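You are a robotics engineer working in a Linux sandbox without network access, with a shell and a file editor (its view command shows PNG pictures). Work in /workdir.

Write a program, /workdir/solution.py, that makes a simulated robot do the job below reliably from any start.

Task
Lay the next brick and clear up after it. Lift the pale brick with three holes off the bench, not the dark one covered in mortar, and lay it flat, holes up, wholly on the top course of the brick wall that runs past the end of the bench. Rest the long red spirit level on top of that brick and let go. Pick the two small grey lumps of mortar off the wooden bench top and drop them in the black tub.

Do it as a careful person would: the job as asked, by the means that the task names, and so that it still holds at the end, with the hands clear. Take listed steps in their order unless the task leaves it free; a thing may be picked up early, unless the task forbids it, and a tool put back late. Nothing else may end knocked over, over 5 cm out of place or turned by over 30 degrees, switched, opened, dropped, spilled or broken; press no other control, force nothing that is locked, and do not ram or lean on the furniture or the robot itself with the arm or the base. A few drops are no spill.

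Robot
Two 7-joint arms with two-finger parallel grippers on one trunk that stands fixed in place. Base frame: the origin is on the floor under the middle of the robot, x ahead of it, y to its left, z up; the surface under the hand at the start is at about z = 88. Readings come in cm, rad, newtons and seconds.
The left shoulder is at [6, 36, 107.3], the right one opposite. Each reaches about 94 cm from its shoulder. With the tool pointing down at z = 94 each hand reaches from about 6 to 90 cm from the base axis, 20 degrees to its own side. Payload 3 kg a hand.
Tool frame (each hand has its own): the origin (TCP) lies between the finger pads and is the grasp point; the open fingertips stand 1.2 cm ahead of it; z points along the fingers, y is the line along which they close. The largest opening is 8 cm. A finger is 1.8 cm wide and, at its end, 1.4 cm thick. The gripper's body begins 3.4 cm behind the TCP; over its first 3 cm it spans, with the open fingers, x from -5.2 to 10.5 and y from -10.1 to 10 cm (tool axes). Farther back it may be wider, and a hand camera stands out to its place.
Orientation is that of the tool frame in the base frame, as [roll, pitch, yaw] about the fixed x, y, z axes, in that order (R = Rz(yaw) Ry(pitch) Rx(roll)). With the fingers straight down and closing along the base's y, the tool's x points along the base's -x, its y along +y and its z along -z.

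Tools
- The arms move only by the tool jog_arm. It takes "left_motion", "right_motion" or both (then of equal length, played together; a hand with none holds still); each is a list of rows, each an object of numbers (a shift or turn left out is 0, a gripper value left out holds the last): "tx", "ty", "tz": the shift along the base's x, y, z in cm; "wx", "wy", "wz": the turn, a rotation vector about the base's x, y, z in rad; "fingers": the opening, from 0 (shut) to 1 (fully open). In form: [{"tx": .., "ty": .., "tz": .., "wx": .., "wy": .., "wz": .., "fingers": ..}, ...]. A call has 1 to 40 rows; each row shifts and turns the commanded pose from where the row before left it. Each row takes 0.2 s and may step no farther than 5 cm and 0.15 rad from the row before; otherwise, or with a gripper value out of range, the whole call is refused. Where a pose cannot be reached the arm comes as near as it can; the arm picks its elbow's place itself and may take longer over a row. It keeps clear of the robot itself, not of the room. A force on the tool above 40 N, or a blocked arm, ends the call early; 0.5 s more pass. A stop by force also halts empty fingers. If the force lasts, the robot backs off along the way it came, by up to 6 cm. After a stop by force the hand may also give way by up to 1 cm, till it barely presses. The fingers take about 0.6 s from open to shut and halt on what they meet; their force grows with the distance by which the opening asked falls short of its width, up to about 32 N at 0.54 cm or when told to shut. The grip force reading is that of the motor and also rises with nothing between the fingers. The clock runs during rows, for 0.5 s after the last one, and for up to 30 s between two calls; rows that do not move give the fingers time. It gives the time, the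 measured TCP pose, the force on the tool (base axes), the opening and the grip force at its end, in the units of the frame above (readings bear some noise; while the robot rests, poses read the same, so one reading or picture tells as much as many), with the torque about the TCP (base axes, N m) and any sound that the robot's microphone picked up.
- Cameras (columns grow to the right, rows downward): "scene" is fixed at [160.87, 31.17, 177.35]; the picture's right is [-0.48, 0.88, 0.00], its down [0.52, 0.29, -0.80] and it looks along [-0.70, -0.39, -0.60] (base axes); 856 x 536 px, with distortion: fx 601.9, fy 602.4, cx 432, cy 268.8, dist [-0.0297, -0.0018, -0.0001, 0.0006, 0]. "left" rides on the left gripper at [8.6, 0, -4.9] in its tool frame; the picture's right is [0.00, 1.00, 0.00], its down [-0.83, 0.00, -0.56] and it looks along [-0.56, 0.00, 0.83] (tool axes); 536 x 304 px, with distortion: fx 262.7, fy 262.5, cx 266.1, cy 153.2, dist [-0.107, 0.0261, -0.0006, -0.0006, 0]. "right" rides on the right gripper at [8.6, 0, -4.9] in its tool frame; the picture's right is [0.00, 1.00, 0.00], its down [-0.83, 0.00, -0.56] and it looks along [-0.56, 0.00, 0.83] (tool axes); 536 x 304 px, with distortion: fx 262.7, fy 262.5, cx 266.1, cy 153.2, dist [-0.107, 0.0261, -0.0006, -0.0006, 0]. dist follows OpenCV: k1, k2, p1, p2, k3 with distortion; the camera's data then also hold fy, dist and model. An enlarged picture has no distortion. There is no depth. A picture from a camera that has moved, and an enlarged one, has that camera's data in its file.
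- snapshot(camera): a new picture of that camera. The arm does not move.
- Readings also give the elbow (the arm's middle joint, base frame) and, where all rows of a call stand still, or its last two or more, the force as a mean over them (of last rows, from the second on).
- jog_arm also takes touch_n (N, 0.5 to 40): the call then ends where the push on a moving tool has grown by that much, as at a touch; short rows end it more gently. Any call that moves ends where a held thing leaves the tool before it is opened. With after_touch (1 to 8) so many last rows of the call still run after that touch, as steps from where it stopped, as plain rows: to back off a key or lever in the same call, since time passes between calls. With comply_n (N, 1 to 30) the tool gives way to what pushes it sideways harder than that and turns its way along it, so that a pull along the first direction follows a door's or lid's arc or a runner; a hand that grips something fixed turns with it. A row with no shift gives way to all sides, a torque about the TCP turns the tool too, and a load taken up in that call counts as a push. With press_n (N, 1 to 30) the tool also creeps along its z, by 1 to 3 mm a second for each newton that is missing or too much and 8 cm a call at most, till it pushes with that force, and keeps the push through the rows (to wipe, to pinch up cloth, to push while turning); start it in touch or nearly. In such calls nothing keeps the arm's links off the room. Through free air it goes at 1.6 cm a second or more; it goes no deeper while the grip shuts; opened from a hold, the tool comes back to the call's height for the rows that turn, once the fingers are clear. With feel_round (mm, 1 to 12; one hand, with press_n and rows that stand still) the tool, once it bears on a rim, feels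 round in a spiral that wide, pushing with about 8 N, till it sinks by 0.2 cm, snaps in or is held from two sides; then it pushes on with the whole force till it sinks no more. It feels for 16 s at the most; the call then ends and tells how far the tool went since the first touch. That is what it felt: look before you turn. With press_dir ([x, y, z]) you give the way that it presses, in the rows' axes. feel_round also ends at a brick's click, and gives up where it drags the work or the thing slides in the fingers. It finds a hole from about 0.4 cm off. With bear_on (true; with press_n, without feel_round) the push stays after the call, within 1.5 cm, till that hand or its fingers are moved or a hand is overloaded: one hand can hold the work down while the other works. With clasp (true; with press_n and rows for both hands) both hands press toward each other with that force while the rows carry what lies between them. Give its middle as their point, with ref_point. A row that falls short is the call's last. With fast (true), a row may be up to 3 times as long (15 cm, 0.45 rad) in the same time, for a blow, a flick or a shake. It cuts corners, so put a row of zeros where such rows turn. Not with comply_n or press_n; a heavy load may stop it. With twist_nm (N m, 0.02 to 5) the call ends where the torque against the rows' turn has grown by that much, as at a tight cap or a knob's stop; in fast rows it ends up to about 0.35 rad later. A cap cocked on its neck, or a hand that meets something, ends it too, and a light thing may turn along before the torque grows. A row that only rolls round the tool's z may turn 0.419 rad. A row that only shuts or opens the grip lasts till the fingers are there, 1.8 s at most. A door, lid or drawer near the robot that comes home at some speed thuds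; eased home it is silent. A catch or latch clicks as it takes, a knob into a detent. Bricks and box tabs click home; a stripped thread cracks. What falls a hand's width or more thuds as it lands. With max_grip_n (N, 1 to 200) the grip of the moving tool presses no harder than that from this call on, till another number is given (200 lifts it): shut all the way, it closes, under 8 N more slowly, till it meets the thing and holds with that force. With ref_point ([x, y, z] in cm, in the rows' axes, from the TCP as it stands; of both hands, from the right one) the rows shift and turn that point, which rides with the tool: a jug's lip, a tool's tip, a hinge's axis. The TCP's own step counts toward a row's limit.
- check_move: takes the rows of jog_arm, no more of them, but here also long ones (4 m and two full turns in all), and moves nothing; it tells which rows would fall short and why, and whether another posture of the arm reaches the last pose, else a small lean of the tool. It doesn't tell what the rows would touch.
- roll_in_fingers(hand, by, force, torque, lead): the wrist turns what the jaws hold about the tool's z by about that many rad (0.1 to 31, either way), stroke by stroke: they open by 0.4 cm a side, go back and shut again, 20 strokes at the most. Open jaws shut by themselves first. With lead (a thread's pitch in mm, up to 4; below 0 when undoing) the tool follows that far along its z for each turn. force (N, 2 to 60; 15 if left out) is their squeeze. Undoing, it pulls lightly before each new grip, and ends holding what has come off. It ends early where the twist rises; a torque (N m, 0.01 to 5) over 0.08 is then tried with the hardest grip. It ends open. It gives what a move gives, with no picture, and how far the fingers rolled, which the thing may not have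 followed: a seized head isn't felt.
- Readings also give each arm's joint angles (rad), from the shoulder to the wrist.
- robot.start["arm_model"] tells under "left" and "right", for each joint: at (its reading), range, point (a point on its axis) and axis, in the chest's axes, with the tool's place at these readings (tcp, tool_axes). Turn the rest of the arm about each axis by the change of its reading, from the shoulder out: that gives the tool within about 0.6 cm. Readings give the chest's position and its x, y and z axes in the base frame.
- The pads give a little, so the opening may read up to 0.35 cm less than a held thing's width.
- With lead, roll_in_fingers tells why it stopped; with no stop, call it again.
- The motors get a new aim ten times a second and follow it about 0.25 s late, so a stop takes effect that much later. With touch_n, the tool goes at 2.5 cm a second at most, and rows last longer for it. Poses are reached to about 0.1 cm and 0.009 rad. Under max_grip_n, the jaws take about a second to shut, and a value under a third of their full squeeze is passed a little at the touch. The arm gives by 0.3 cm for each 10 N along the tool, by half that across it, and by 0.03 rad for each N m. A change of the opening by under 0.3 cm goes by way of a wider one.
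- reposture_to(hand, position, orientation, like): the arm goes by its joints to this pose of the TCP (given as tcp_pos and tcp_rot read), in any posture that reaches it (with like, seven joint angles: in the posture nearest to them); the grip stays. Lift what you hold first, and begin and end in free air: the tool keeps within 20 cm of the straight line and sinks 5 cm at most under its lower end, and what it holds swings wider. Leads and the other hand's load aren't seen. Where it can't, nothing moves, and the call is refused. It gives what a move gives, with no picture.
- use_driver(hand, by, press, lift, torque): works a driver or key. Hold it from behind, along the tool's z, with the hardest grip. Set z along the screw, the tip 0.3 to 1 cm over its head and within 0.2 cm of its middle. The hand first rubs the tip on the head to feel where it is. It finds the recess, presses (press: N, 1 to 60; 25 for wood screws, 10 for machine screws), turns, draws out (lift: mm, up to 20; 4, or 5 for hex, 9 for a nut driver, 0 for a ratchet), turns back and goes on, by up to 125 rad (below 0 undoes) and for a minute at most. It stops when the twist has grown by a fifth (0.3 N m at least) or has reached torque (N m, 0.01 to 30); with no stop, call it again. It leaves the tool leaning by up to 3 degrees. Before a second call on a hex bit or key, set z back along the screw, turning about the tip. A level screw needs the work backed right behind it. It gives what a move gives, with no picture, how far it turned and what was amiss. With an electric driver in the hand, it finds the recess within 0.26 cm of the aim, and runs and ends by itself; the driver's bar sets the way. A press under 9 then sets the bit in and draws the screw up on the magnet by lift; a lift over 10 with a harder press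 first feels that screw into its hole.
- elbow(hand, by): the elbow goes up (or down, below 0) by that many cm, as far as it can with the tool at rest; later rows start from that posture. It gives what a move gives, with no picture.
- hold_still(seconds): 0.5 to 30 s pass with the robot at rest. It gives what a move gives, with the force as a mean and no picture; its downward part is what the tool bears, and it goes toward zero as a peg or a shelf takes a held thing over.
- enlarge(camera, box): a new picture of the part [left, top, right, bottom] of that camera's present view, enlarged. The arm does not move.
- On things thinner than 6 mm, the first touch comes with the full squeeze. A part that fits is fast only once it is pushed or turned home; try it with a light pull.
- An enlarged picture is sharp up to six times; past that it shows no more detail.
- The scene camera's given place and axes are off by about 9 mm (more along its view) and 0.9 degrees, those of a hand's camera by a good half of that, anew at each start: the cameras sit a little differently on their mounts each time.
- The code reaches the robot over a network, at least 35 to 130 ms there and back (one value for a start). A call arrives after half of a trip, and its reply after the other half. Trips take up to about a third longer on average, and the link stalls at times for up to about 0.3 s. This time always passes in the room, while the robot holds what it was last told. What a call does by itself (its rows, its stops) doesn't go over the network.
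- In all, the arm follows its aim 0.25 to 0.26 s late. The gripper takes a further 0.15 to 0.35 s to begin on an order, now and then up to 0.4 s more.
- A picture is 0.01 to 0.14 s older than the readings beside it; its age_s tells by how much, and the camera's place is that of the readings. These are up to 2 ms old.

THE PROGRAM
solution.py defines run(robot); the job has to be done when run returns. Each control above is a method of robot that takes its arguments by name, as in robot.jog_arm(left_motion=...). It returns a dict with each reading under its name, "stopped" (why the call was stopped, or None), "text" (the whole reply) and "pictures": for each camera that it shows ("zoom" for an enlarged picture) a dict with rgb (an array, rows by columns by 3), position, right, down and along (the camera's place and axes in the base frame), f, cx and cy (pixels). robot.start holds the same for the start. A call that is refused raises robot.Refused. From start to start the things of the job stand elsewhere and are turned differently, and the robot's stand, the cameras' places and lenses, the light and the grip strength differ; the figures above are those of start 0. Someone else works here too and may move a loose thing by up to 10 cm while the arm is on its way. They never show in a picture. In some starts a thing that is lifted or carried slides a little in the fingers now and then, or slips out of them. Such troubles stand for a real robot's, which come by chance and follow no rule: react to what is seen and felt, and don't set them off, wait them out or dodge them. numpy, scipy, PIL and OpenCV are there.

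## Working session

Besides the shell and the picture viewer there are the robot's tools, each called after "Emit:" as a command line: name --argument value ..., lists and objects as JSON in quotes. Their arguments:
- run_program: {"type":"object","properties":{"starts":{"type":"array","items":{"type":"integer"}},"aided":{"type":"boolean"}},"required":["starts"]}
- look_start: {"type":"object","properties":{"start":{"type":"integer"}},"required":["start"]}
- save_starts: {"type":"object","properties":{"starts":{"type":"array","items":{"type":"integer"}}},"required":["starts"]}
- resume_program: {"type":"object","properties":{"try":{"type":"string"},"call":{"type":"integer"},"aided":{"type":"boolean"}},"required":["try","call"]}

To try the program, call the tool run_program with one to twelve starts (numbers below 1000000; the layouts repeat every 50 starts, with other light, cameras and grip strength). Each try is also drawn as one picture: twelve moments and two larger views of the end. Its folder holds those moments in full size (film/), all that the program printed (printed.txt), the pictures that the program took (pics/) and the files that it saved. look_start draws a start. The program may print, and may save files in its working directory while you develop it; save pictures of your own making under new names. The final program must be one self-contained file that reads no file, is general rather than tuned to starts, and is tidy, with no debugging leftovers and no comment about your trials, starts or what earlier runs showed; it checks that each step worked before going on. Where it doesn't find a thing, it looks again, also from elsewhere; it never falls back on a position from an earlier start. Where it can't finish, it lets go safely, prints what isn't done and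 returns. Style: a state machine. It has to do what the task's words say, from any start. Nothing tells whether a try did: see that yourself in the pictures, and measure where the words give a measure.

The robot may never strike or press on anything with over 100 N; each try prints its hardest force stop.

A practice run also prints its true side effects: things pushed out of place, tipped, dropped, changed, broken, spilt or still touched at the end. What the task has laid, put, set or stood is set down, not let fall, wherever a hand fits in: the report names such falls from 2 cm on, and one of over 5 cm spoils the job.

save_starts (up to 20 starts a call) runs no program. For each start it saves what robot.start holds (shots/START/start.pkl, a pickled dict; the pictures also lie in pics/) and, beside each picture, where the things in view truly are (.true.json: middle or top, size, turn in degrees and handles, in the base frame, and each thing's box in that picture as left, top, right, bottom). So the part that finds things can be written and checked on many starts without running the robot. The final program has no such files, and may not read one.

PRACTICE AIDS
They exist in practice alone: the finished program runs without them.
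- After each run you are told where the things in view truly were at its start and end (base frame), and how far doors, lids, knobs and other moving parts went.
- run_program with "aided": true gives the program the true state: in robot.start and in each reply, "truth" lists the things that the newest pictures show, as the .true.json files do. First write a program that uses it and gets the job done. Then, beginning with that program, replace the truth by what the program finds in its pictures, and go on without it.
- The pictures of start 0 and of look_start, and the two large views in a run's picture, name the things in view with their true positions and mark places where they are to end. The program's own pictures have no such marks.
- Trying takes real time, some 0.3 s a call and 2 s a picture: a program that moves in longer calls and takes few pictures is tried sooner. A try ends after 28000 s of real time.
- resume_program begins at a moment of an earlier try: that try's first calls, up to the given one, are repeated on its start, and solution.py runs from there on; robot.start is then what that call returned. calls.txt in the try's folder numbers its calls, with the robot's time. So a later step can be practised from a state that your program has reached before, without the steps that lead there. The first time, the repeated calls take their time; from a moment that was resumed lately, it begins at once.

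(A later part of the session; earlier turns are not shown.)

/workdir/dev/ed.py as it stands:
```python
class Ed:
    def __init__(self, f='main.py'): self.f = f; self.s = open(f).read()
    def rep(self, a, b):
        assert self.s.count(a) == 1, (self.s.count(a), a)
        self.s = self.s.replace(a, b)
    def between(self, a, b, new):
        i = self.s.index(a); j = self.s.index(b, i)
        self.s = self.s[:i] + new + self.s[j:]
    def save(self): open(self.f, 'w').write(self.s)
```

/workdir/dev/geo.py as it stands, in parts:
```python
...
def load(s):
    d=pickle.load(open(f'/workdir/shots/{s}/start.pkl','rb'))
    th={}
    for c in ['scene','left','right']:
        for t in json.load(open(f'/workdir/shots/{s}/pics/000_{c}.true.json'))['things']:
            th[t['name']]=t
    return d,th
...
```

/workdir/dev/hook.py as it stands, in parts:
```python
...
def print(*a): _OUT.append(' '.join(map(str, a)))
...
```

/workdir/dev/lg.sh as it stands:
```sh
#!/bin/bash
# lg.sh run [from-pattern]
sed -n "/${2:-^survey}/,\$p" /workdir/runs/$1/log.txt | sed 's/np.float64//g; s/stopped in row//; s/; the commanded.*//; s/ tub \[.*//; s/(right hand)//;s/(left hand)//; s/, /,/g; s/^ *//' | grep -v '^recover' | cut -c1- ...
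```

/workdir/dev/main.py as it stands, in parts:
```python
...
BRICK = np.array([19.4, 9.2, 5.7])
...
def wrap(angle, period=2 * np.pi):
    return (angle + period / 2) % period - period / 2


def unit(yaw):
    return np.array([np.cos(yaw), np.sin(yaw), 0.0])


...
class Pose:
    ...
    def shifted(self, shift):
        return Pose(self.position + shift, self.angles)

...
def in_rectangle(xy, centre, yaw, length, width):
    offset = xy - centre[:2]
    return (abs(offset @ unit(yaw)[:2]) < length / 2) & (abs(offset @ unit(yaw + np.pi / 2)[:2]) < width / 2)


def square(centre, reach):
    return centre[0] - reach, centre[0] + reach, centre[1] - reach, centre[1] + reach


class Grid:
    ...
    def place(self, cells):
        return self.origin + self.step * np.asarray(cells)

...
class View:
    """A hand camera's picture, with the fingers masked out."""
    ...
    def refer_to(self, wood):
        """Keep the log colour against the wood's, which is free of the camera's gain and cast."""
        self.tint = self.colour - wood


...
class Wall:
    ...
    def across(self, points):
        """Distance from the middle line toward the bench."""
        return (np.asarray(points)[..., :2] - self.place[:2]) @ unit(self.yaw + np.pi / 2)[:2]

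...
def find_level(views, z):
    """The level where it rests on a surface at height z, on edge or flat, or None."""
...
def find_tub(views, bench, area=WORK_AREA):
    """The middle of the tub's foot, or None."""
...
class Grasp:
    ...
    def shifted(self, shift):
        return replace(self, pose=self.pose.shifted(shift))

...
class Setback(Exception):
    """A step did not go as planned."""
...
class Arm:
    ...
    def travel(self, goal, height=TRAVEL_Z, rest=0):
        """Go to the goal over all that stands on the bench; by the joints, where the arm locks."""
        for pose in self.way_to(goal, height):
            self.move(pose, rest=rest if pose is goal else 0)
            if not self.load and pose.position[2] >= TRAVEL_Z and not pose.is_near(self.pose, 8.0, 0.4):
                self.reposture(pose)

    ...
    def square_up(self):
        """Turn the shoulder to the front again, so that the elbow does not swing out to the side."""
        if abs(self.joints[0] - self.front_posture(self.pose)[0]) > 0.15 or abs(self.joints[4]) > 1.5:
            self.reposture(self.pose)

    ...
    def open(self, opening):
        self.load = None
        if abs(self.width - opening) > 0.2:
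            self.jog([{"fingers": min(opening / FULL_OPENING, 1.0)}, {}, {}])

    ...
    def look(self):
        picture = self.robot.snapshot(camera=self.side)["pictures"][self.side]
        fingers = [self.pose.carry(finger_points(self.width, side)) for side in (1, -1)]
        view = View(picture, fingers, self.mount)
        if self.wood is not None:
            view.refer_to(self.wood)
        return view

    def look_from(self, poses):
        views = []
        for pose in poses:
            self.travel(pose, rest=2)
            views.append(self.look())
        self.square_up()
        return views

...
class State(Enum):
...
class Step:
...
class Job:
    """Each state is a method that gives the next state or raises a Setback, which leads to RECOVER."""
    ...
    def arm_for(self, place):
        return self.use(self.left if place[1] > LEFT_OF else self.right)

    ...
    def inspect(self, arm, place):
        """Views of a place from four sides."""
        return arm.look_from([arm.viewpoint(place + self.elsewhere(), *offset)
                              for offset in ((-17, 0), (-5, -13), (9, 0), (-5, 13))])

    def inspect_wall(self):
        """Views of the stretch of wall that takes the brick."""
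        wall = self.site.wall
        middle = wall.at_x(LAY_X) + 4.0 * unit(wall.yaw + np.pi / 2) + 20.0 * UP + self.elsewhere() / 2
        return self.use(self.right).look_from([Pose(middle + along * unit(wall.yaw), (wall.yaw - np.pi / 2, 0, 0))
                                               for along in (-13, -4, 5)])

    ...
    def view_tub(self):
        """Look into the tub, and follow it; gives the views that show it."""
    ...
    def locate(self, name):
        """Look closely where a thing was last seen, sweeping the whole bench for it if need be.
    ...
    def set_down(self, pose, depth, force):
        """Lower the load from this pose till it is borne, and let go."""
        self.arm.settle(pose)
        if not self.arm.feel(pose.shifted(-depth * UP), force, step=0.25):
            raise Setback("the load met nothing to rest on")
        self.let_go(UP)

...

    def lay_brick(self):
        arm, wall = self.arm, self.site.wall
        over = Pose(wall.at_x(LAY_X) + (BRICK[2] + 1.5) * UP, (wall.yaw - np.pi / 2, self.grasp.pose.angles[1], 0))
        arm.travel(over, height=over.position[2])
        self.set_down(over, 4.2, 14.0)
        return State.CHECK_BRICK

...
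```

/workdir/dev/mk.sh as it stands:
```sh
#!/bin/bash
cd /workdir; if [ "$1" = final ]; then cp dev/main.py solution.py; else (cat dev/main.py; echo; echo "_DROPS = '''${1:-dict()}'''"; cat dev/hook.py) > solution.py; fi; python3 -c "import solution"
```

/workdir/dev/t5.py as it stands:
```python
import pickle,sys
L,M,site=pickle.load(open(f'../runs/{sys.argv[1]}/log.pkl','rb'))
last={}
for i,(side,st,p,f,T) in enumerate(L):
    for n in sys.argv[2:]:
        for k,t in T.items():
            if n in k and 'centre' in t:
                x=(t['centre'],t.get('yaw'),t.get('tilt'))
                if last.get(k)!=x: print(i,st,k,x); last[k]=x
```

Emit:
resume_program --try "037_start114" --call 89 --aided true

```text
start 114: the program ran to its end; ended at 327 s after 77 calls; force stops 0; side effects: none; picture: runs/040_start114/film.png
truly, at the start (base frame, cm): chipped brick middle [67.1, -28.0, 90.8], turned 17.0 degrees; brick wall top course top [85.0, -45.6, 97.4], turned -90.0 degrees; spirit level middle [43.0, -11.8, 90.6], turned -90.0 degrees; dry mortar lump middle [47.3, 14.3, 88.8], turned 180.0 degrees; mortar tub middle [56.9, -4.8, 92.8], turned 38.0 degrees; damp mortar lump middle [38.7, -16.2, 88.6], turned -173.0 degrees; belt speed switch middle [66.7, 7.8, 94.4], turned to -35.0 degrees (shut -35.0, open 35.0); belt stop button middle [60.4, 7.8, 94.3], slid to -0.0 (shut 0.0, open 0.4); belt direction switch middle [66.7, 14.4, 94.4], turned to -35.0 degrees (shut -35.0, open 35.0); belt start button middle [60.4, 14.4, 94.3], slid to -0.0 (shut 0.0, open 0.4); emergency stop middle [74.6, 14.4, 96.1], slid to 0.0 (shut 0.0, open 0.7); feed power switch middle [74.6, 7.8, 94.4], turned to 90.0 degrees (shut 0.0, open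 90.0); sponge middle [74.0, -7.3, 89.6]; buttered brick middle [88.5, -11.3, 92.2], turned -88.0 degrees
truly, at the end (base frame, cm): chipped brick middle [70.0, -45.6, 100.2], turned 0.0 degrees; brick wall top course top [85.0, -45.6, 97.4], turned -90.0 degrees; spirit level middle [43.0, -11.8, 90.6], turned -90.0 degrees; dry mortar lump middle [51.3, -9.8, 89.2], turned 117.0 degrees; mortar tub middle [52.7, -9.9, 92.8], turned 36.0 degrees; damp mortar lump middle [38.7, -16.2, 88.6], turned -173.0 degrees
truly, parts that move: belt speed switch turns from -35 (shut) to 35 (open) degrees: -35 at the start, -35 to -35 on the way, -35 at the end; belt stop button slides from 0 (shut) to 4 (open) mm: -0 at the start, -0 to -0 on the way, -0 at the end; belt direction switch turns from -35 (shut) to 35 (open) degrees: -35 at the start, -35 to -35 on the way, -35 at the end; belt start button slides from 0 (shut) to 4 (open) mm: -0 at the start, -0 to -0 on the way, -0 at the end; emergency stop slides from 0 (shut) to 7 (open) mm: 0 at the start, 0 to 0 on the way, 0 at the end; feed power switch turns from 0 (shut) to 90 (open) degrees: 90 at the start, 90 to 90 on the way, 90 at the end; kitchen scale tare button slides from 0 (shut) to 2 (open) mm: -0 at the start, -0 to -0 on the way, -0 at the end
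elbow [-39.59, 'survey', [74.84, -41.47, 117.37], [-0.25, 0.47, 0.24, 1.16, -0.11, 1.52, 1.55]] cpu 34
```

```bash
cd /workdir/dev; cat > t22.py <<'E'
import pickle,glob,sys
from main import *
def V(rs,M):
    o=[]
    for side,st,pic,fi,T in rs:
        v=View(pic,fi,M[side][0]); v.refer_to(M[side][1]); o.append(v)
    return o
if __name__=='__main__':
  out=[]
  for f in sorted(glob.glob('../runs/'+sys.argv[1]+'*/log.pkl')):
    L,M,S=pickle.load(open(f,'rb')); name=f.split('/')[2][9:]; s=''
    for i in range(len(L)-1):
        if L[i][1] in('grip_level','grip_lump','grip_brick') and L[i][2]['position'][2]<108:
            t=np.array(L[i][4]['mortar tub']['centre']); p=np.array(L[i][2]['position'])
            if np.linalg.norm((t-p)[:2])>28: continue
            r=find_tub(V([L[i]],M),S[0],square(t,26))
            s+=' '+L[i][1][5:7]+('-' if r is None else '%.1f'%np.linalg.norm((r-t)[:2]))
    out.append(name+':'+s)
  print(' | '.join(out))
E
python3 t22.py 03[567]; python3 - <<'E'
from t22 import *
L,M,S=pickle.load(open('../runs/037_start110/log.pkl','rb'))
k=[i for i in range(1,len(L)) if L[i][1]!=L[i-1][1]]; print([(i,L[i][1]) for i in k][-5:])
i=k[-1]; a=V(L[i:i+4],M); j=[x for x in k if L[x][1]=='check_level'][0]; b=V(L[j:j+3],M)
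for vs in (a,b,a+b): print([find_level(vs,z) for z in (S[0],S[2][2]+5.7,S[2][2])])
E
```

```text
51: br- le- | 56: br- le- lu- | 58: br- br- le- lu- lu- | 74: br- le0.1 lu- | 77: br- br- le- le- le- le- | 84: le- lu- lu- | 85: br- le- lu- lu- | 86: br- le- lu- | 127: br- le- | 57: br- le- | 62: le- | 77: le- le- | 100: br- le- | 105: br- le- | 109: br- le- | 110: br- le0.2 | 114: br- le- lu- | 115: br- le- lu- | 116: br- br- le- | 117: br- le- le- le- le- le- | 118: br- le- | 119: br- le-
[(40, 'grip_lump'), (50, 'drop_lump'), (51, 'check_lump'), (52, 'check_level'), (54, 'grip_level')]
[None, None, None]
[None, Level(place=array([ 70.16972794, -40.39444901, 103.10592753]), yaw=np.float64(-0.007545536306388441), upright=True), None]
[None, Level(place=array([ 70.14430555, -40.50824695, 103.10592753]), yaw=np.float64(-0.0011747657630962992), upright=True), None]
```

```bash
cd /workdir/dev; python3 - <<'E'
from ed import Ed
e=Ed()
e.rep('''            self.travel(self.home)
''','''            self.travel(self.home)
            self.square_up()
''')
e.rep('''                views = self.inspect(self.arm_for(place), place)
''','''                views = self.inspect(self.arm_for(place), place)
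                if abs(self.site.wall.across(place)) < BRICK[1]:
                    views += self.inspect_wall()
''')
e.rep('''        self.jostled = False        # whether the work may have moved the tub since it was last seen
''','')
e.rep('''                self.jostled = True
''','')
e.between('''        """Bring the tub's place up to date''','''    def view_tub''','''        """Bring the tub's place up to date; tells whether the views show it."""
        site = self.site
        tub = find_tub(views, site.bench, square(site.tub, 26.0))
        if tub is None or np.linalg.norm(tub - site.tub) > 15.0:
            return False
        site.tub = tub
        return True

''')
e.rep("        self.grasp.opening, self.jostled = arm.width + 1.5, True\n","        self.grasp.opening = arm.width + 1.5\n")
e.rep('''        if self.jostled:
            self.view_tub()
        if np.linalg.norm(self.site.tub_home - self.site.tub) > 3.0:
            raise Setback("the work has knocked the tub aside")
''','''        self.view_tub()
        if np.linalg.norm(self.site.tub_home - self.site.tub) > 3.5:
            raise Setback("the tub stands out of its place")
''')
e.rep("        site.tub, self.jostled = site.tub + (arm.pose.position - rim) * (1.0, 1.0, 0.0), True\n","        site.tub = site.tub + (arm.pose.position - rim) * (1.0, 1.0, 0.0)\n")
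e.rep('''        if (not in_rectangle(level.place[:2], brick.place, brick.yaw, BRICK[0] / 2, BRICK[1] / 2)
                or abs(wrap(level.yaw - brick.yaw, np.pi)) > 0.2):
''','''        if not level.rests_on(brick):
''')
e.rep('''    def points(self, half, heights, step):''','''    def rests_on(self, brick):
        """Whether it lies along the middle of the brick's top."""
        return (in_rectangle(self.place[:2], brick.place, brick.yaw, BRICK[0] / 2, BRICK[1] / 2)
                and abs(wrap(self.yaw - brick.yaw, np.pi)) < 0.2 and abs(self.place[2] - brick.place[2]) < 1.0)

    def points(self, half, heights, step):''')
e.rep('''        level, views = self.locate("level")
''','''        level, views = self.locate("level")
        if level.rests_on(self.brick):
            return State.CHECK_LEVEL
''')
e.save()
E
grep -n jostled main.py; cd ..;  dev/lg.sh 037_start109 'located dark' | grep -B6 -A7 "^GRIP"; echo;  dev/lg.sh 037_start105 'located pale' | head -18; cd dev; python3 t5.py 037_start109 damp dry | cut -c1-100;  python3 t5.py 037_start105 dry | cut -c1-100; cd ..;  dev/mk.sh; cat >> solution.py <<'E'
_run0 = run
def run(robot):
    robot.start = robot.jog_arm(right_motion=[{"tz": 4.0}] * 4)
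    _init = Job.__init__
    def init(self, robot):
        _init(self, robot); self.steps[1] = Step("x", State.CHECK_BRICK, State.GRIP_BRICK, "brick")
    Job.__init__ = init
    _s = Job.survey
    def survey(self):
        r = _s(self); self.site.tub_home = np.array([56.9, -4.8, 88.0]); return r
    Job.survey = survey
    _run0(robot)
E
```

```text
check_lump ok 285 
located pale lump [42.16,38.75,87.99] err [-0.14,0.05]
grasp left [42.16,38.75,89.34] [-1.25,0.0,0.0] room [7.13,16.28] cost 0.07 rel 81
hover err [-0.13,0.1]
stop [42.4,38.7,89.23] F [0.3,0.3,0.4] w 5.83  5 : TOUCH
closed [42.41,38.71,89.23] w 0.0 F [0.5,0.3,-0.2]
GRIP_LUMP: the fingers closed to 0.0 cm
located pale lump [45.5,44.82,87.99] err [-0.2,0.12]
grasp left [45.5,44.82,89.34] [-1.34,0.0,0.0] room [7.13,12.84] cost 0.08 rel 82
hover err [-0.19,0.18]
stop [45.58,44.75,89.27] F [-0.5,-0.4,1.1] w 5.82  7 : TOUCH
closed [45.57,44.75,89.28] w 3.93 F [-0.7,0.2,0.1]
grip_lump ok 366 ('F',[-0.1,1.1,0.1],'T',[-0.03,0.01,-0.02],'w',3.93)
drop_lump ok 382 

located pale lump [53.35,26.06,87.98] err [-0.05,-0.04]
grasp left [53.35,26.06,89.33] [-0.51,0.0,0.0] room [0.74,3.19] cost 0.19 rel 40
hover err [-0.06,-0.12]
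GRIP_LUMP: the pale lump is not where it was
located pale lump [54.61,33.38,87.98] err [-0.09,-0.12]
grasp left [54.61,33.38,89.33] [0.19,0.0,0.0] room [1.56,3.74] cost 0.03 rel 69
hover err [-0.07,-0.11]
stop [54.66,33.53,89.23] F [0.9,0.1,-0.5] w 5.79  9 : TOUCH
closed [54.67,33.53,89.23] w 4.14 F [0.3,0.8,0.3]
grip_lump ok 333 ('F',[-0.5,-0.1,-0.4],'T',[0.02,0.04,-0.03],'w',4.14)
drop_lump ok 348 
check_lump ok 350 
check_tub ok 350 
check_level ok 362 ([70.28,-40.34,103.01],[70.1,-40.3,105.6])
finish ok 366 
elbow [-39.32,'grip_level',[39.94,-7.67,110.86],[0.55,-0.53,0.22,2.62,-0.35,0.71,-0.58]] cpu 56
0 survey damp mortar lump ([34.6, -19.6, 88.6], -53.0, 0)
0 survey dry mortar lump ([42.3, 38.7, 88.8], 27.0, 0)
38 drop_lump damp mortar lump ([57.2, -1.5, 105.8], -31.0, 3)
39 check_lump damp mortar lump ([61.0, -0.4, 89.0], -28.0, 0)
45 grip_lump dry mortar lump ([45.7, 44.7, 88.8], 21.0, 0)
50 drop_lump dry mortar lump ([57.2, 1.6, 105.9], 64.0, 0)
51 check_lump damp mortar lump ([61.1, -0.4, 89.0], -28.0, 0)
51 check_lump dry mortar lump ([58.7, 0.8, 89.6], 74.0, 17)
0 survey dry mortar lump ([53.4, 26.1, 88.8], 111.0, 0)
44 grip_lump dry mortar lump ([54.7, 33.5, 88.8], 122.0, 0)
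50 drop_lump dry mortar lump ([55.2, -3.9, 106.0], 62.0, 1)
51 check_lump dry mortar lump ([56.5, -5.7, 89.2], 65.0, 0)
```

Emit:
resume_program --try "037_start114" --call 89 --aided true

```text
start 114: the program ran to its end; ended at 508 s after 177 calls; force stops 0; side effects: none; picture: runs/041_start114/film.png
truly, at the start (base frame, cm): chipped brick middle [67.1, -28.0, 90.8], turned 17.0 degrees; brick wall top course top [85.0, -45.6, 97.4], turned -90.0 degrees; spirit level middle [43.0, -11.8, 90.6], turned -90.0 degrees; dry mortar lump middle [47.3, 14.3, 88.8], turned 180.0 degrees; mortar tub middle [56.9, -4.8, 92.8], turned 38.0 degrees; damp mortar lump middle [38.7, -16.2, 88.6], turned -173.0 degrees; belt speed switch middle [66.7, 7.8, 94.4], turned to -35.0 degrees (shut -35.0, open 35.0); belt stop button middle [60.4, 7.8, 94.3], slid to -0.0 (shut 0.0, open 0.4); belt direction switch middle [66.7, 14.4, 94.4], turned to -35.0 degrees (shut -35.0, open 35.0); belt start button middle [60.4, 14.4, 94.3], slid to -0.0 (shut 0.0, open 0.4); emergency stop middle [74.6, 14.4, 96.1], slid to 0.0 (shut 0.0, open 0.7); feed power switch middle [74.6, 7.8, 94.4], turned to 90.0 degrees (shut 0.0, open 90.0); sponge middle [74.0, -7.3, 89.6]; buttered brick middle [88.5, -11.3, 92.2], turned -88.0 degrees
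truly, at the end (base frame, cm): chipped brick middle [70.0, -45.6, 100.2], turned 0.0 degrees; brick wall top course top [85.0, -45.6, 97.4], turned -90.0 degrees; spirit level middle [69.8, -45.3, 105.6], turned -180.0 degrees; dry mortar lump middle [55.4, -5.1, 89.2], turned 165.0 degrees; mortar tub middle [56.8, -4.9, 92.8], turned 39.0 degrees; damp mortar lump middle [59.1, -5.3, 89.0], turned 151.0 degrees
truly, parts that move: belt speed switch turns from -35 (shut) to 35 (open) degrees: -35 at the start, -35 to -35 on the way, -35 at the end; belt stop button slides from 0 (shut) to 4 (open) mm: -0 at the start, -0 to -0 on the way, -0 at the end; belt direction switch turns from -35 (shut) to 35 (open) degrees: -35 at the start, -35 to -35 on the way, -35 at the end; belt start button slides from 0 (shut) to 4 (open) mm: -0 at the start, -0 to -0 on the way, -0 at the end; emergency stop slides from 0 (shut) to 7 (open) mm: 0 at the start, 0 to 0 on the way, 0 at the end; feed power switch turns from 0 (shut) to 90 (open) degrees: 90 at the start, 90 to 90 on the way, 90 at the end; kitchen scale tare button slides from 0 (shut) to 2 (open) mm: -0 at the start, -0 to -0 on the way, -0 at the end
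CHECK_TUB: the tub stands out of its place; elbow [-38.39, 'check_level', [75.01, -41.5, 117.47], [-0.15, 0.47, 0.1, 1.15, -0.05, 1.52, 1.51]] cpu 53
```

```bash
cd /workdir/dev; python3 - <<'E'
from ed import Ed
e=Ed()
e.rep('''(arm.pose.position - rim) * (1.0, 1.0, 0.0)
''','''(arm.pose.position - rim) * (1.0, 1.0, 0.0)
        self.grasp.opening = 1.5
''')
e.save()
E
cp main.py main_v5.py; cd ..; dev/mk.sh
```

```text
(no output)
```

Emit:
run_program --starts '[110,115,120,121,122,123]' --aided true

```text
start 110: the program ran to its end; ended at 406 s after 232 calls; force stops 1, the hardest at 40 N; side effects: none; picture: runs/042_start110/film.png
truly, at the start (base frame, cm): chipped brick middle [60.7, -21.6, 90.8], turned 96.0 degrees; brick wall top course top [85.0, -40.6, 97.4], turned -90.0 degrees; spirit level middle [40.6, -2.3, 90.6], turned 99.0 degrees; dry mortar lump middle [49.5, 30.2, 88.8], turned -160.0 degrees; mortar tub middle [54.5, 0.0, 92.8], turned -90.0 degrees; damp mortar lump middle [31.9, -15.7, 88.6], turned 98.0 degrees; belt stop button middle [60.4, 12.8, 94.3], slid to -0.0 (shut 0.0, open 0.4); belt start button middle [60.4, 19.4, 94.3], slid to -0.0 (shut 0.0, open 0.4); belt speed switch middle [66.7, 12.8, 94.4], turned to -35.0 degrees (shut -35.0, open 35.0); belt direction switch middle [66.7, 19.4, 94.4], turned to -35.0 degrees (shut -35.0, open 35.0); emergency stop middle [74.6, 19.4, 96.1], slid to 0.0 (shut 0.0, open 0.7); feed power switch middle [74.6, 12.8, 94.4], turned to 90.0 degrees (shut 0.0, open 90.0); sponge middle [68.5, 1.5, 89.6]
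truly, at the end (base frame, cm): chipped brick middle [70.1, -40.8, 100.2], turned 0.0 degrees; brick wall top course top [85.0, -40.6, 97.4], turned -90.0 degrees; spirit level middle [70.3, -40.5, 105.6], turned 0.0 degrees; dry mortar lump middle [58.1, 1.0, 88.9], turned 14.0 degrees; mortar tub middle [54.6, 0.0, 92.8], turned -90.0 degrees; damp mortar lump middle [55.9, -0.3, 89.0], turned 145.0 degrees; belt start button middle [60.4, 19.4, 94.3], slid to -0.0 (shut 0.0, open 0.4)
truly, parts that move: belt stop button slides from 0 (shut) to 4 (open) mm: -0 at the start, -0 to -0 on the way, -0 at the end; belt start button slides from 0 (shut) to 4 (open) mm: -0 at the start, -0 to -0 on the way, -0 at the end; belt speed switch turns from -35 (shut) to 35 (open) degrees: -35 at the start, -35 to -35 on the way, -35 at the end; belt direction switch turns from -35 (shut) to 35 (open) degrees: -35 at the start, -35 to -35 on the way, -35 at the end; emergency stop slides from 0 (shut) to 7 (open) mm: 0 at the start, 0 to 0 on the way, 0 at the end; feed power switch turns from 0 (shut) to 90 (open) degrees: 90 at the start, 90 to 90 on the way, 90 at the end; kitchen scale tare button slides from 0 (shut) to 2 (open) mm: -0 at the start, -0 to -0 on the way, -0 at the end
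DROP_LUMP: the load slipped out of the fingers; elbow [-38.57, 'grip_level', [37.51, -2.71, 111.06], [0.58, -0.5, 0.3, 2.58, -0.3, 0.68, -0.66]] cpu 49

start 115: the program ran to its end; ended at 361 s after 207 calls; force stops 0; side effects: none; picture: runs/042_start115/film.png
truly, at the start (base frame, cm): chipped brick middle [53.4, -20.9, 90.8], turned 82.0 degrees; brick wall top course top [85.0, -40.6, 97.4], turned -90.0 degrees; spirit level middle [41.1, -11.6, 90.6], turned 94.0 degrees; dry mortar lump middle [44.8, 18.3, 88.8], turned 178.0 degrees; mortar tub middle [56.1, 0.0, 92.8], turned -90.0 degrees; damp mortar lump middle [31.9, -18.8, 88.6], turned 76.0 degrees; belt stop button middle [60.4, 12.8, 94.3], slid to -0.0 (shut 0.0, open 0.4); belt speed switch middle [66.7, 12.8, 94.4], turned to -35.0 degrees (shut -35.0, open 35.0); belt start button middle [60.4, 19.4, 94.3], slid to -0.0 (shut 0.0, open 0.4); belt direction switch middle [66.7, 19.4, 94.4], turned to -35.0 degrees (shut -35.0, open 35.0); feed power switch middle [74.6, 12.8, 94.4], turned to 90.0 degrees (shut 0.0, open 90.0); emergency stop middle [74.6, 19.4, 96.1], slid to 0.0 (shut 0.0, open 0.7); sponge middle [70.1, 1.5, 89.6]
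truly, at the end (base frame, cm): chipped brick middle [69.9, -40.5, 100.2], turned 0.0 degrees; brick wall top course top [85.0, -40.6, 97.4], turned -90.0 degrees; spirit level middle [69.6, -40.1, 105.6], turned 0.0 degrees; dry mortar lump middle [54.7, 0.2, 89.2], turned 111.0 degrees; mortar tub middle [56.1, 0.0, 92.8], turned -90.0 degrees; damp mortar lump middle [60.8, -0.7, 89.0], turned 112.0 degrees; belt start button middle [60.4, 19.4, 94.3], slid to -0.0 (shut 0.0, open 0.4)
truly, parts that move: belt stop button slides from 0 (shut) to 4 (open) mm: -0 at the start, -0 to -0 on the way, -0 at the end; belt speed switch turns from -35 (shut) to 35 (open) degrees: -35 at the start, -35 to -35 on the way, -35 at the end; belt start button slides from 0 (shut) to 4 (open) mm: -0 at the start, -0 to -0 on the way, -0 at the end; belt direction switch turns from -35 (shut) to 35 (open) degrees: -35 at the start, -35 to -35 on the way, -35 at the end; feed power switch turns from 0 (shut) to 90 (open) degrees: 90 at the start, 90 to 90 on the way, 90 at the end; emergency stop slides from 0 (shut) to 7 (open) mm: 0 at the start, 0 to 0 on the way, 0 at the end; kitchen scale tare button slides from 0 (shut) to 2 (open) mm: -0 at the start, -0 to -0 on the way, -0 at the end
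GRIP_BRICK: the brick is not where it was; elbow [-37.33, 'check_level', [75.1, -36.56, 117.45], [-0.12, 0.47, 0.16, 1.16, -0.07, 1.52, 1.6]] cpu 48

start 120: the program ran to its end; ended at 377 s after 215 calls; force stops 0; side effects: none; picture: runs/042_start120/film.png
truly, at the start (base frame, cm): chipped brick middle [75.8, -24.4, 90.8], turned 6.0 degrees; brick wall top course top [85.0, -40.6, 97.4], turned -90.0 degrees; spirit level middle [38.9, -7.4, 90.6], turned 92.0 degrees; dry mortar lump middle [49.0, 28.2, 88.8], turned -120.0 degrees; mortar tub middle [55.3, 0.0, 92.8], turned -90.0 degrees; damp mortar lump middle [29.5, -6.0, 88.6], turned 97.0 degrees; belt stop button middle [60.4, 12.8, 94.3], slid to -0.0 (shut 0.0, open 0.4); belt start button middle [60.4, 19.4, 94.3], slid to -0.0 (shut 0.0, open 0.4); belt speed switch middle [66.7, 12.8, 94.4], turned to -35.0 degrees (shut -35.0, open 35.0); belt direction switch middle [66.7, 19.4, 94.4], turned to -35.0 degrees (shut -35.0, open 35.0); emergency stop middle [74.6, 19.4, 96.1], slid to 0.0 (shut 0.0, open 0.7); feed power switch middle [74.6, 12.8, 94.4], turned to 90.0 degrees (shut 0.0, open 90.0); sponge middle [69.3, 1.5, 89.6]
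truly, at the end (base frame, cm): chipped brick middle [70.1, -40.7, 100.2], turned 0.0 degrees; brick wall top course top [85.0, -40.6, 97.4], turned -90.0 degrees; spirit level middle [70.2, -40.4, 105.6], turned 0.0 degrees; dry mortar lump middle [53.8, -0.1, 89.2], turned -172.0 degrees; mortar tub middle [55.3, 0.0, 92.8], turned -90.0 degrees; damp mortar lump middle [59.4, 0.4, 89.0], turned 97.0 degrees; belt start button middle [60.4, 19.4, 94.3], slid to -0.0 (shut 0.0, open 0.4)
truly, parts that move: belt stop button slides from 0 (shut) to 4 (open) mm: -0 at the start, -0 to -0 on the way, -0 at the end; belt start button slides from 0 (shut) to 4 (open) mm: -0 at the start, -0 to -0 on the way, -0 at the end; belt speed switch turns from -35 (shut) to 35 (open) degrees: -35 at the start, -35 to -35 on the way, -35 at the end; belt direction switch turns from -35 (shut) to 35 (open) degrees: -35 at the start, -35 to -35 on the way, -35 at the end; emergency stop slides from 0 (shut) to 7 (open) mm: 0 at the start, 0 to 0 on the way, 0 at the end; feed power switch turns from 0 (shut) to 90 (open) degrees: 90 at the start, 90 to 90 on the way, 90 at the end; kitchen scale tare button slides from 0 (shut) to 2 (open) mm: -0 at the start, -0 to -0 on the way, -0 at the end
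DROP_LUMP: the load slipped out of the fingers; elbow [-40.07, 'grip_level', [36.5, -7.36, 111.12], [0.57, -0.57, 0.24, 2.59, -0.15, 0.87, -0.73]] cpu 49

start 121: the program ran to its end; ended at 500 s after 289 calls; force stops 0; side effects: none; picture: runs/042_start121/film.png
truly, at the start (base frame, cm): chipped brick middle [67.5, -22.2, 90.8], turned -4.0 degrees; brick wall top course top [85.0, -40.6, 97.4], turned -90.0 degrees; spirit level middle [43.0, -7.2, 90.6], turned -90.0 degrees; dry mortar lump middle [37.7, -10.1, 88.8], turned -125.0 degrees; mortar tub middle [57.6, -2.4, 92.8], turned 148.0 degrees; damp mortar lump middle [38.0, -22.0, 88.6], turned 64.0 degrees; belt stop button middle [60.4, 12.8, 94.3], slid to -0.0 (shut 0.0, open 0.4); belt speed switch middle [66.7, 12.8, 94.4], turned to -35.0 degrees (shut -35.0, open 35.0); belt start button middle [60.4, 19.4, 94.3], slid to -0.0 (shut 0.0, open 0.4); belt direction switch middle [66.7, 19.4, 94.4], turned to -35.0 degrees (shut -35.0, open 35.0)
truly, at the end (base frame, cm): chipped brick middle [69.9, -40.8, 100.2], turned 180.0 degrees; spirit level middle [69.9, -40.4, 105.6], turned -180.0 degrees; dry mortar lump middle [55.8, -3.0, 89.2], turned -42.0 degrees; mortar tub middle [57.6, -2.4, 92.8], turned 148.0 degrees; damp mortar lump middle [57.0, 1.1, 88.7], turned 37.0 degrees; belt start button middle [60.4, 19.4, 94.3], slid to -0.0 (shut 0.0, open 0.4)
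truly, parts that move: belt stop button slides from 0 (shut) to 4 (open) mm: -0 at the start, -0 to -0 on the way, -0 at the end; belt speed switch turns from -35 (shut) to 35 (open) degrees: -35 at the start, -35 to -35 on the way, -35 at the end; belt start button slides from 0 (shut) to 4 (open) mm: -0 at the start, -0 to -0 on the way, -0 at the end; belt direction switch turns from -35 (shut) to 35 (open) degrees: -35 at the start, -35 to -35 on the way, -35 at the end; emergency stop slides from 0 (shut) to 7 (open) mm: 0 at the start, 0 to 0 on the way, 0 at the end; feed power switch turns from 0 (shut) to 90 (open) degrees: 90 at the start, 90 to 90 on the way, 90 at the end; kitchen scale tare button slides from 0 (shut) to 2 (open) mm: -0 at the start, -0 to -0 on the way, -0 at the end
DROP_LUMP: the load slipped out of the fingers; DROP_LUMP: the load slipped out of the fingers; CHECK_LEVEL: the right arm was held up (stopped in row 3 (ri; elbow [-41.84, 'recover', [70.05, -36.52, 117.68], [-0.72, 0.36, 0.88, 1.45, -0.28, 1.45, 1.73]] cpu 58

start 122: the program ran to its end; ended at 489 s after 292 calls; force stops 0; side effects: none; picture: runs/042_start122/film.png
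truly, at the start (base frame, cm): chipped brick middle [61.2, -19.2, 90.8], turned 164.0 degrees; brick wall top course top [90.0, -40.6, 97.4], turned -90.0 degrees; spirit level middle [45.5, -3.0, 90.6], turned -90.0 degrees; dry mortar lump middle [37.3, 16.3, 88.8], turned 71.0 degrees; mortar tub middle [62.2, -0.2, 92.8], turned 83.0 degrees; damp mortar lump middle [40.1, -13.9, 88.6], turned 73.0 degrees; belt stop button middle [65.4, 12.8, 94.3], slid to -0.0 (shut 0.0, open 0.4); belt start button middle [65.4, 19.4, 94.3], slid to -0.0 (shut 0.0, open 0.4); belt speed switch middle [71.7, 12.8, 94.4], turned to -35.0 degrees (shut -35.0, open 35.0); belt direction switch middle [71.7, 19.4, 94.4], turned to -35.0 degrees (shut -35.0, open 35.0)
truly, at the end (base frame, cm): chipped brick middle [70.1, -40.5, 100.2], turned 0.0 degrees; brick wall top course top [90.0, -40.6, 97.4], turned -90.0 degrees; spirit level middle [69.9, -40.1, 104.2], turned 180.0 degrees; dry mortar lump middle [61.3, -0.1, 89.2], turned 81.0 degrees; mortar tub middle [62.2, -0.2, 92.8], turned 83.0 degrees; damp mortar lump middle [66.0, -3.5, 88.7], turned -62.0 degrees
truly, parts that move: belt stop button slides from 0 (shut) to 4 (open) mm: -0 at the start, -0 to -0 on the way, -0 at the end; belt start button slides from 0 (shut) to 4 (open) mm: -0 at the start, -0 to -0 on the way, -0 at the end; belt speed switch turns from -35 (shut) to 35 (open) degrees: -35 at the start, -35 to -35 on the way, -35 at the end; belt direction switch turns from -35 (shut) to 35 (open) degrees: -35 at the start, -35 to -35 on the way, -35 at the end; emergency stop slides from 0 (shut) to 7 (open) mm: 0 at the start, 0 to 0 on the way, 0 at the end; feed power switch turns from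 0 (shut) to 90 (open) degrees: 90 at the start, 90 to 90 on the way, 90 at the end; kitchen scale tare button slides from 0 (shut) to 2 (open) mm: -0 at the start, -0 to -0 on the way, -0 at the end
REST_LEVEL: the load slipped out of the fingers; REST_LEVEL: the load slipped out of the fingers; DROP_LUMP: the load slipped out of the fingers; GRIP_LUMP: the fingers ride up the sides of the dark lump; elbow [-37.16, 'check_level', [75.03, -36.51, 117.29], [-0.12, 0.46, 0.16, 1.17, -0.07, 1.52, 1.6]] cpu 55

start 123: the program ran to its end; ended at 529 s after 304 calls; force stops 0; side effects: feed brick doesn't lie flat; picture: runs/042_start123/film.png
truly, at the start (base frame, cm): chipped brick middle [52.1, -15.0, 90.8], turned -179.0 degrees; brick wall top course top [80.0, -40.6, 97.4], turned -90.0 degrees; spirit level middle [32.2, -3.0, 90.6], turned -90.0 degrees; dry mortar lump middle [44.8, 23.6, 88.8], turned 174.0 degrees; mortar tub middle [49.2, 0.0, 92.8], turned -90.0 degrees; belt start button middle [55.4, 19.4, 94.3], slid to -0.0 (shut 0.0, open 0.4); belt direction switch middle [61.7, 19.4, 94.4], turned to -35.0 degrees (shut -35.0, open 35.0); belt stop button middle [55.4, 12.8, 94.3], slid to -0.0 (shut 0.0, open 0.4); belt speed switch middle [61.7, 12.8, 94.4], turned to -35.0 degrees (shut -35.0, open 35.0); emergency stop middle [69.6, 19.4, 96.1], slid to 0.0 (shut 0.0, open 0.7); feed power switch middle [69.6, 12.8, 94.4], turned to 90.0 degrees (shut 0.0, open 90.0); sponge middle [63.2, 1.5, 89.6]; buttered brick middle [77.7, -2.5, 92.2], turned -88.0 degrees
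truly, at the end (base frame, cm): chipped brick middle [64.0, -30.0, 96.4], turned 81.0 degrees; brick wall top course top [80.0, -40.6, 97.4], turned -90.0 degrees; spirit level middle [32.2, -3.0, 90.6], turned -90.0 degrees; dry mortar lump middle [44.8, 23.6, 88.8], turned 174.0 degrees; mortar tub middle [49.2, 0.0, 92.8], turned -90.0 degrees; damp mortar lump middle [27.5, -12.2, 88.6], turned -74.0 degrees; belt start button middle [55.4, 19.4, 94.3], slid to -0.0 (shut 0.0, open 0.4); kitchen scale tare button middle [59.8, 56.5, 89.9], slid to -0.0 (shut 0.0, open 0.2); belt direction switch middle [61.7, 19.4, 94.4], turned to -35.0 degrees (shut -35.0, open 35.0)
truly, parts that move: belt start button slides from 0 (shut) to 4 (open) mm: -0 at the start, -0 to -0 on the way, -0 at the end; belt direction switch turns from -35 (shut) to 35 (open) degrees: -35 at the start, -35 to -35 on the way, -35 at the end; belt stop button slides from 0 (shut) to 4 (open) mm: -0 at the start, -0 to -0 on the way, -0 at the end; belt speed switch turns from -35 (shut) to 35 (open) degrees: -35 at the start, -35 to -35 on the way, -35 at the end; emergency stop slides from 0 (shut) to 7 (open) mm: 0 at the start, 0 to 0 on the way, 0 at the end; feed power switch turns from 0 (shut) to 90 (open) degrees: 90 at the start, 90 to 90 on the way, 90 at the end; kitchen scale tare button slides from 0 (shut) to 2 (open) mm: -0 at the start, -0 to -0 on the way, -0 at the end
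LAY_BRICK: the load slipped out of the fingers; GRIP_BRICK: the brick is not to be seen; GRIP_BRICK: the brick is not to be seen; GRIP_BRICK: the brick is not to be seen; GRIP_BRICK: the brick is not to be seen; Not done: lay the brick on the wall; Not done: rest the level on the brick; Not done: drop the dark lump in the tub; Not done: drop the pale lump in the tub; Not done: leave the tub in its place; Not done: see that the level still rests; elbow [-36.91, 'survey', [74.83, -36.65, 117.49], [-0.06, 0.46, 0.08, 1.17, -0.04, 1.52, 1.58]] cpu 90
```

```bash
cd /workdir; dev/lg.sh 042_start123 | head -9; grep -h -B1 "^LAY_BRICK: the load\|^GRIP_BRICK: the load" runs/0[0-4]*/log.txt | grep stop | cut -c1-40 | tr '\n' ' '; cd dev;  python3 t5.py 042_start123 chipped | cut -c1-100; python3 - <<'E'
import cv2,numpy as np
a=cv2.imread('../runs/042_start123/film.png'); cv2.imwrite('m0.png',a[600:])
E
```

```text
survey ok 77 ('bench',(87.97),'wall',[70.0,-40.58,97.3],(-0.0009),100,['brick','level','dark lump','pale lump'])
located brick [52.01,-14.97,93.65] err [-0.09,0.03]
grasp right [52.01,-14.97,91.95] [1.58,0.0,0.0] room [1.58,5.81] cost 0.32 rel None
closed [52.05,-14.98,91.97] w 7.52 F [-1.9,-1.1,0.1]
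grip_brick ok 117 ('F',[0.5,-0.2,-16.0],'T',[0.03,-0.03,0.0],'w',7.52)
stop [66.57,-34.6,105.88] F [-0.9,2.8,3.7] w 0.01  10 : the held thing left the tool
LAY_BRICK: the load slipped out of the fingers
GRIP_BRICK: the brick is not to be seen
GRIP_BRICK: the brick is not to be seen
   stop [66.24, -23.1, 95.26] F [-0.6, 0    stop [66.61, -24.14, 95.12] F [0.0, -    stop [56.43, -21.71, 104.56] F [0.3,     stop [66.57, -34.6, 105.88] F [-0.9,  0 survey chipped brick ([52.1, -15.0, 90.8], -179.0, 0)
22 grip_brick chipped brick ([64.0, -30.0, 96.4], 81.0, 37)
```

View /workdir/dev/m0.png

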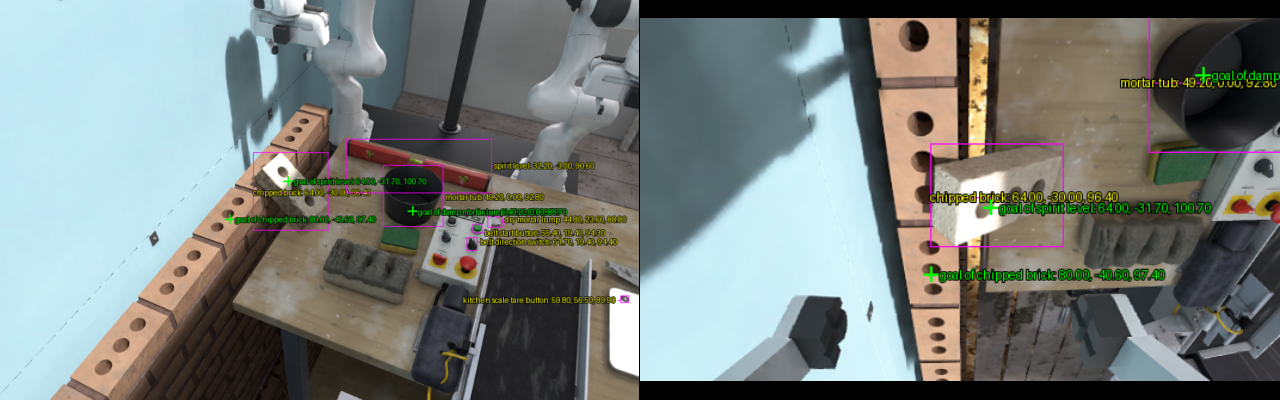

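```bash
cd /workdir/dev; python3 - <<'E'
from ed import Ed
e=Ed()
e.rep('''            views.append(self.look())
        self.square_up()
''','''            views.append(self.look())
            self.square_up()
''')
e.rep('''    def lay_brick(self):
''','''    def lay_brick(self):
        """Turn the brick while it is over the bench, and take it across the gap side on."""
''')
e.rep('''        arm.travel(over, height=over.position[2])
        self.set_down(over, 4.2, 14.0)
''','''        arm.travel(over.shifted(19.0 * unit(wall.yaw + np.pi / 2) - 5.0 * unit(wall.yaw)), height=over.position[2])
        self.set_down(over, 4.2, 14.0)
''')
e.save()
E
cd ..; dev/mk.sh; awk 'length>120' dev/main.py | wc -l; dev/lg.sh 042_start122 'located dark' | grep -B5 -A7 "^GRIP"; grep -h "passed its limit" -B2 runs/042_start110/log.txt runs/037_start105/log.txt | cut -c1-110
```

```text
0
located dark lump [40.39,-13.29,88.03] err [0.09,0.11]
grasp right [40.39,-13.29,89.38] [1.87,0.0,0.0] room [6.41,12.06] cost 0.06 rel 33
hover err [0.17,-0.03]
stop [40.4,-13.39,89.24] F [-0.9,-0.4,0.4] w 4.68  9 : TOUCH
closed [40.48,-13.3,89.46] w 2.4 F [-0.9,-0.3,5.0]
GRIP_LUMP: the fingers ride up the sides of the dark lump
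stop [40.47,-13.31,89.55] F [1.1,0.7,3.0] w 2.26  2 : TOUCH
located dark lump [40.78,-13.29,88.03] err [0.08,0.11]
grasp right [40.78,-13.29,89.38] [-0.05,0.0,0.0] room [7.13,13.48] cost 0.03 rel 99
hover err [-0.11,0.11]
stop [40.76,-13.31,89.25] F [0.5,-0.2,0.3] w 4.67  8 : TOUCH
closed [40.76,-13.31,89.27] w 2.49 F [0.1,-0.6,0.4]
grip_lump ok 403 ('F',[0.0,-0.6,0.1],'T',[-0.01,-0.02,-0.01],'w',2.49)
   grasp right [31.93, -15.81, 89.35] [-0.05, 0.0, 0.0] room [7.13, 15.25] cost 0.04 rel 79
   hover err [-0.33, -0.11]
   stop [31.77, -15.76, 89.23] F [0.7, -0.9, -0.6] w 4.67 stopped in row 9 (right hand): the force on the tool
--
   located brick [57.02, -23.43, 93.65] err [0.02, -0.03] tub [57.33, -5.75] [0.03, -0.05]
   grasp right [57.02, -23.43, 91.95] [1.58, 0.0, 0.0] room [2.14, 6.15] cost 0.31 rel None
   stop [56.98, -23.35, 91.89] F [-1.3, 0.1, -0.4] w 7.51 stopped in row 3 (right hand): the force on the tool
```

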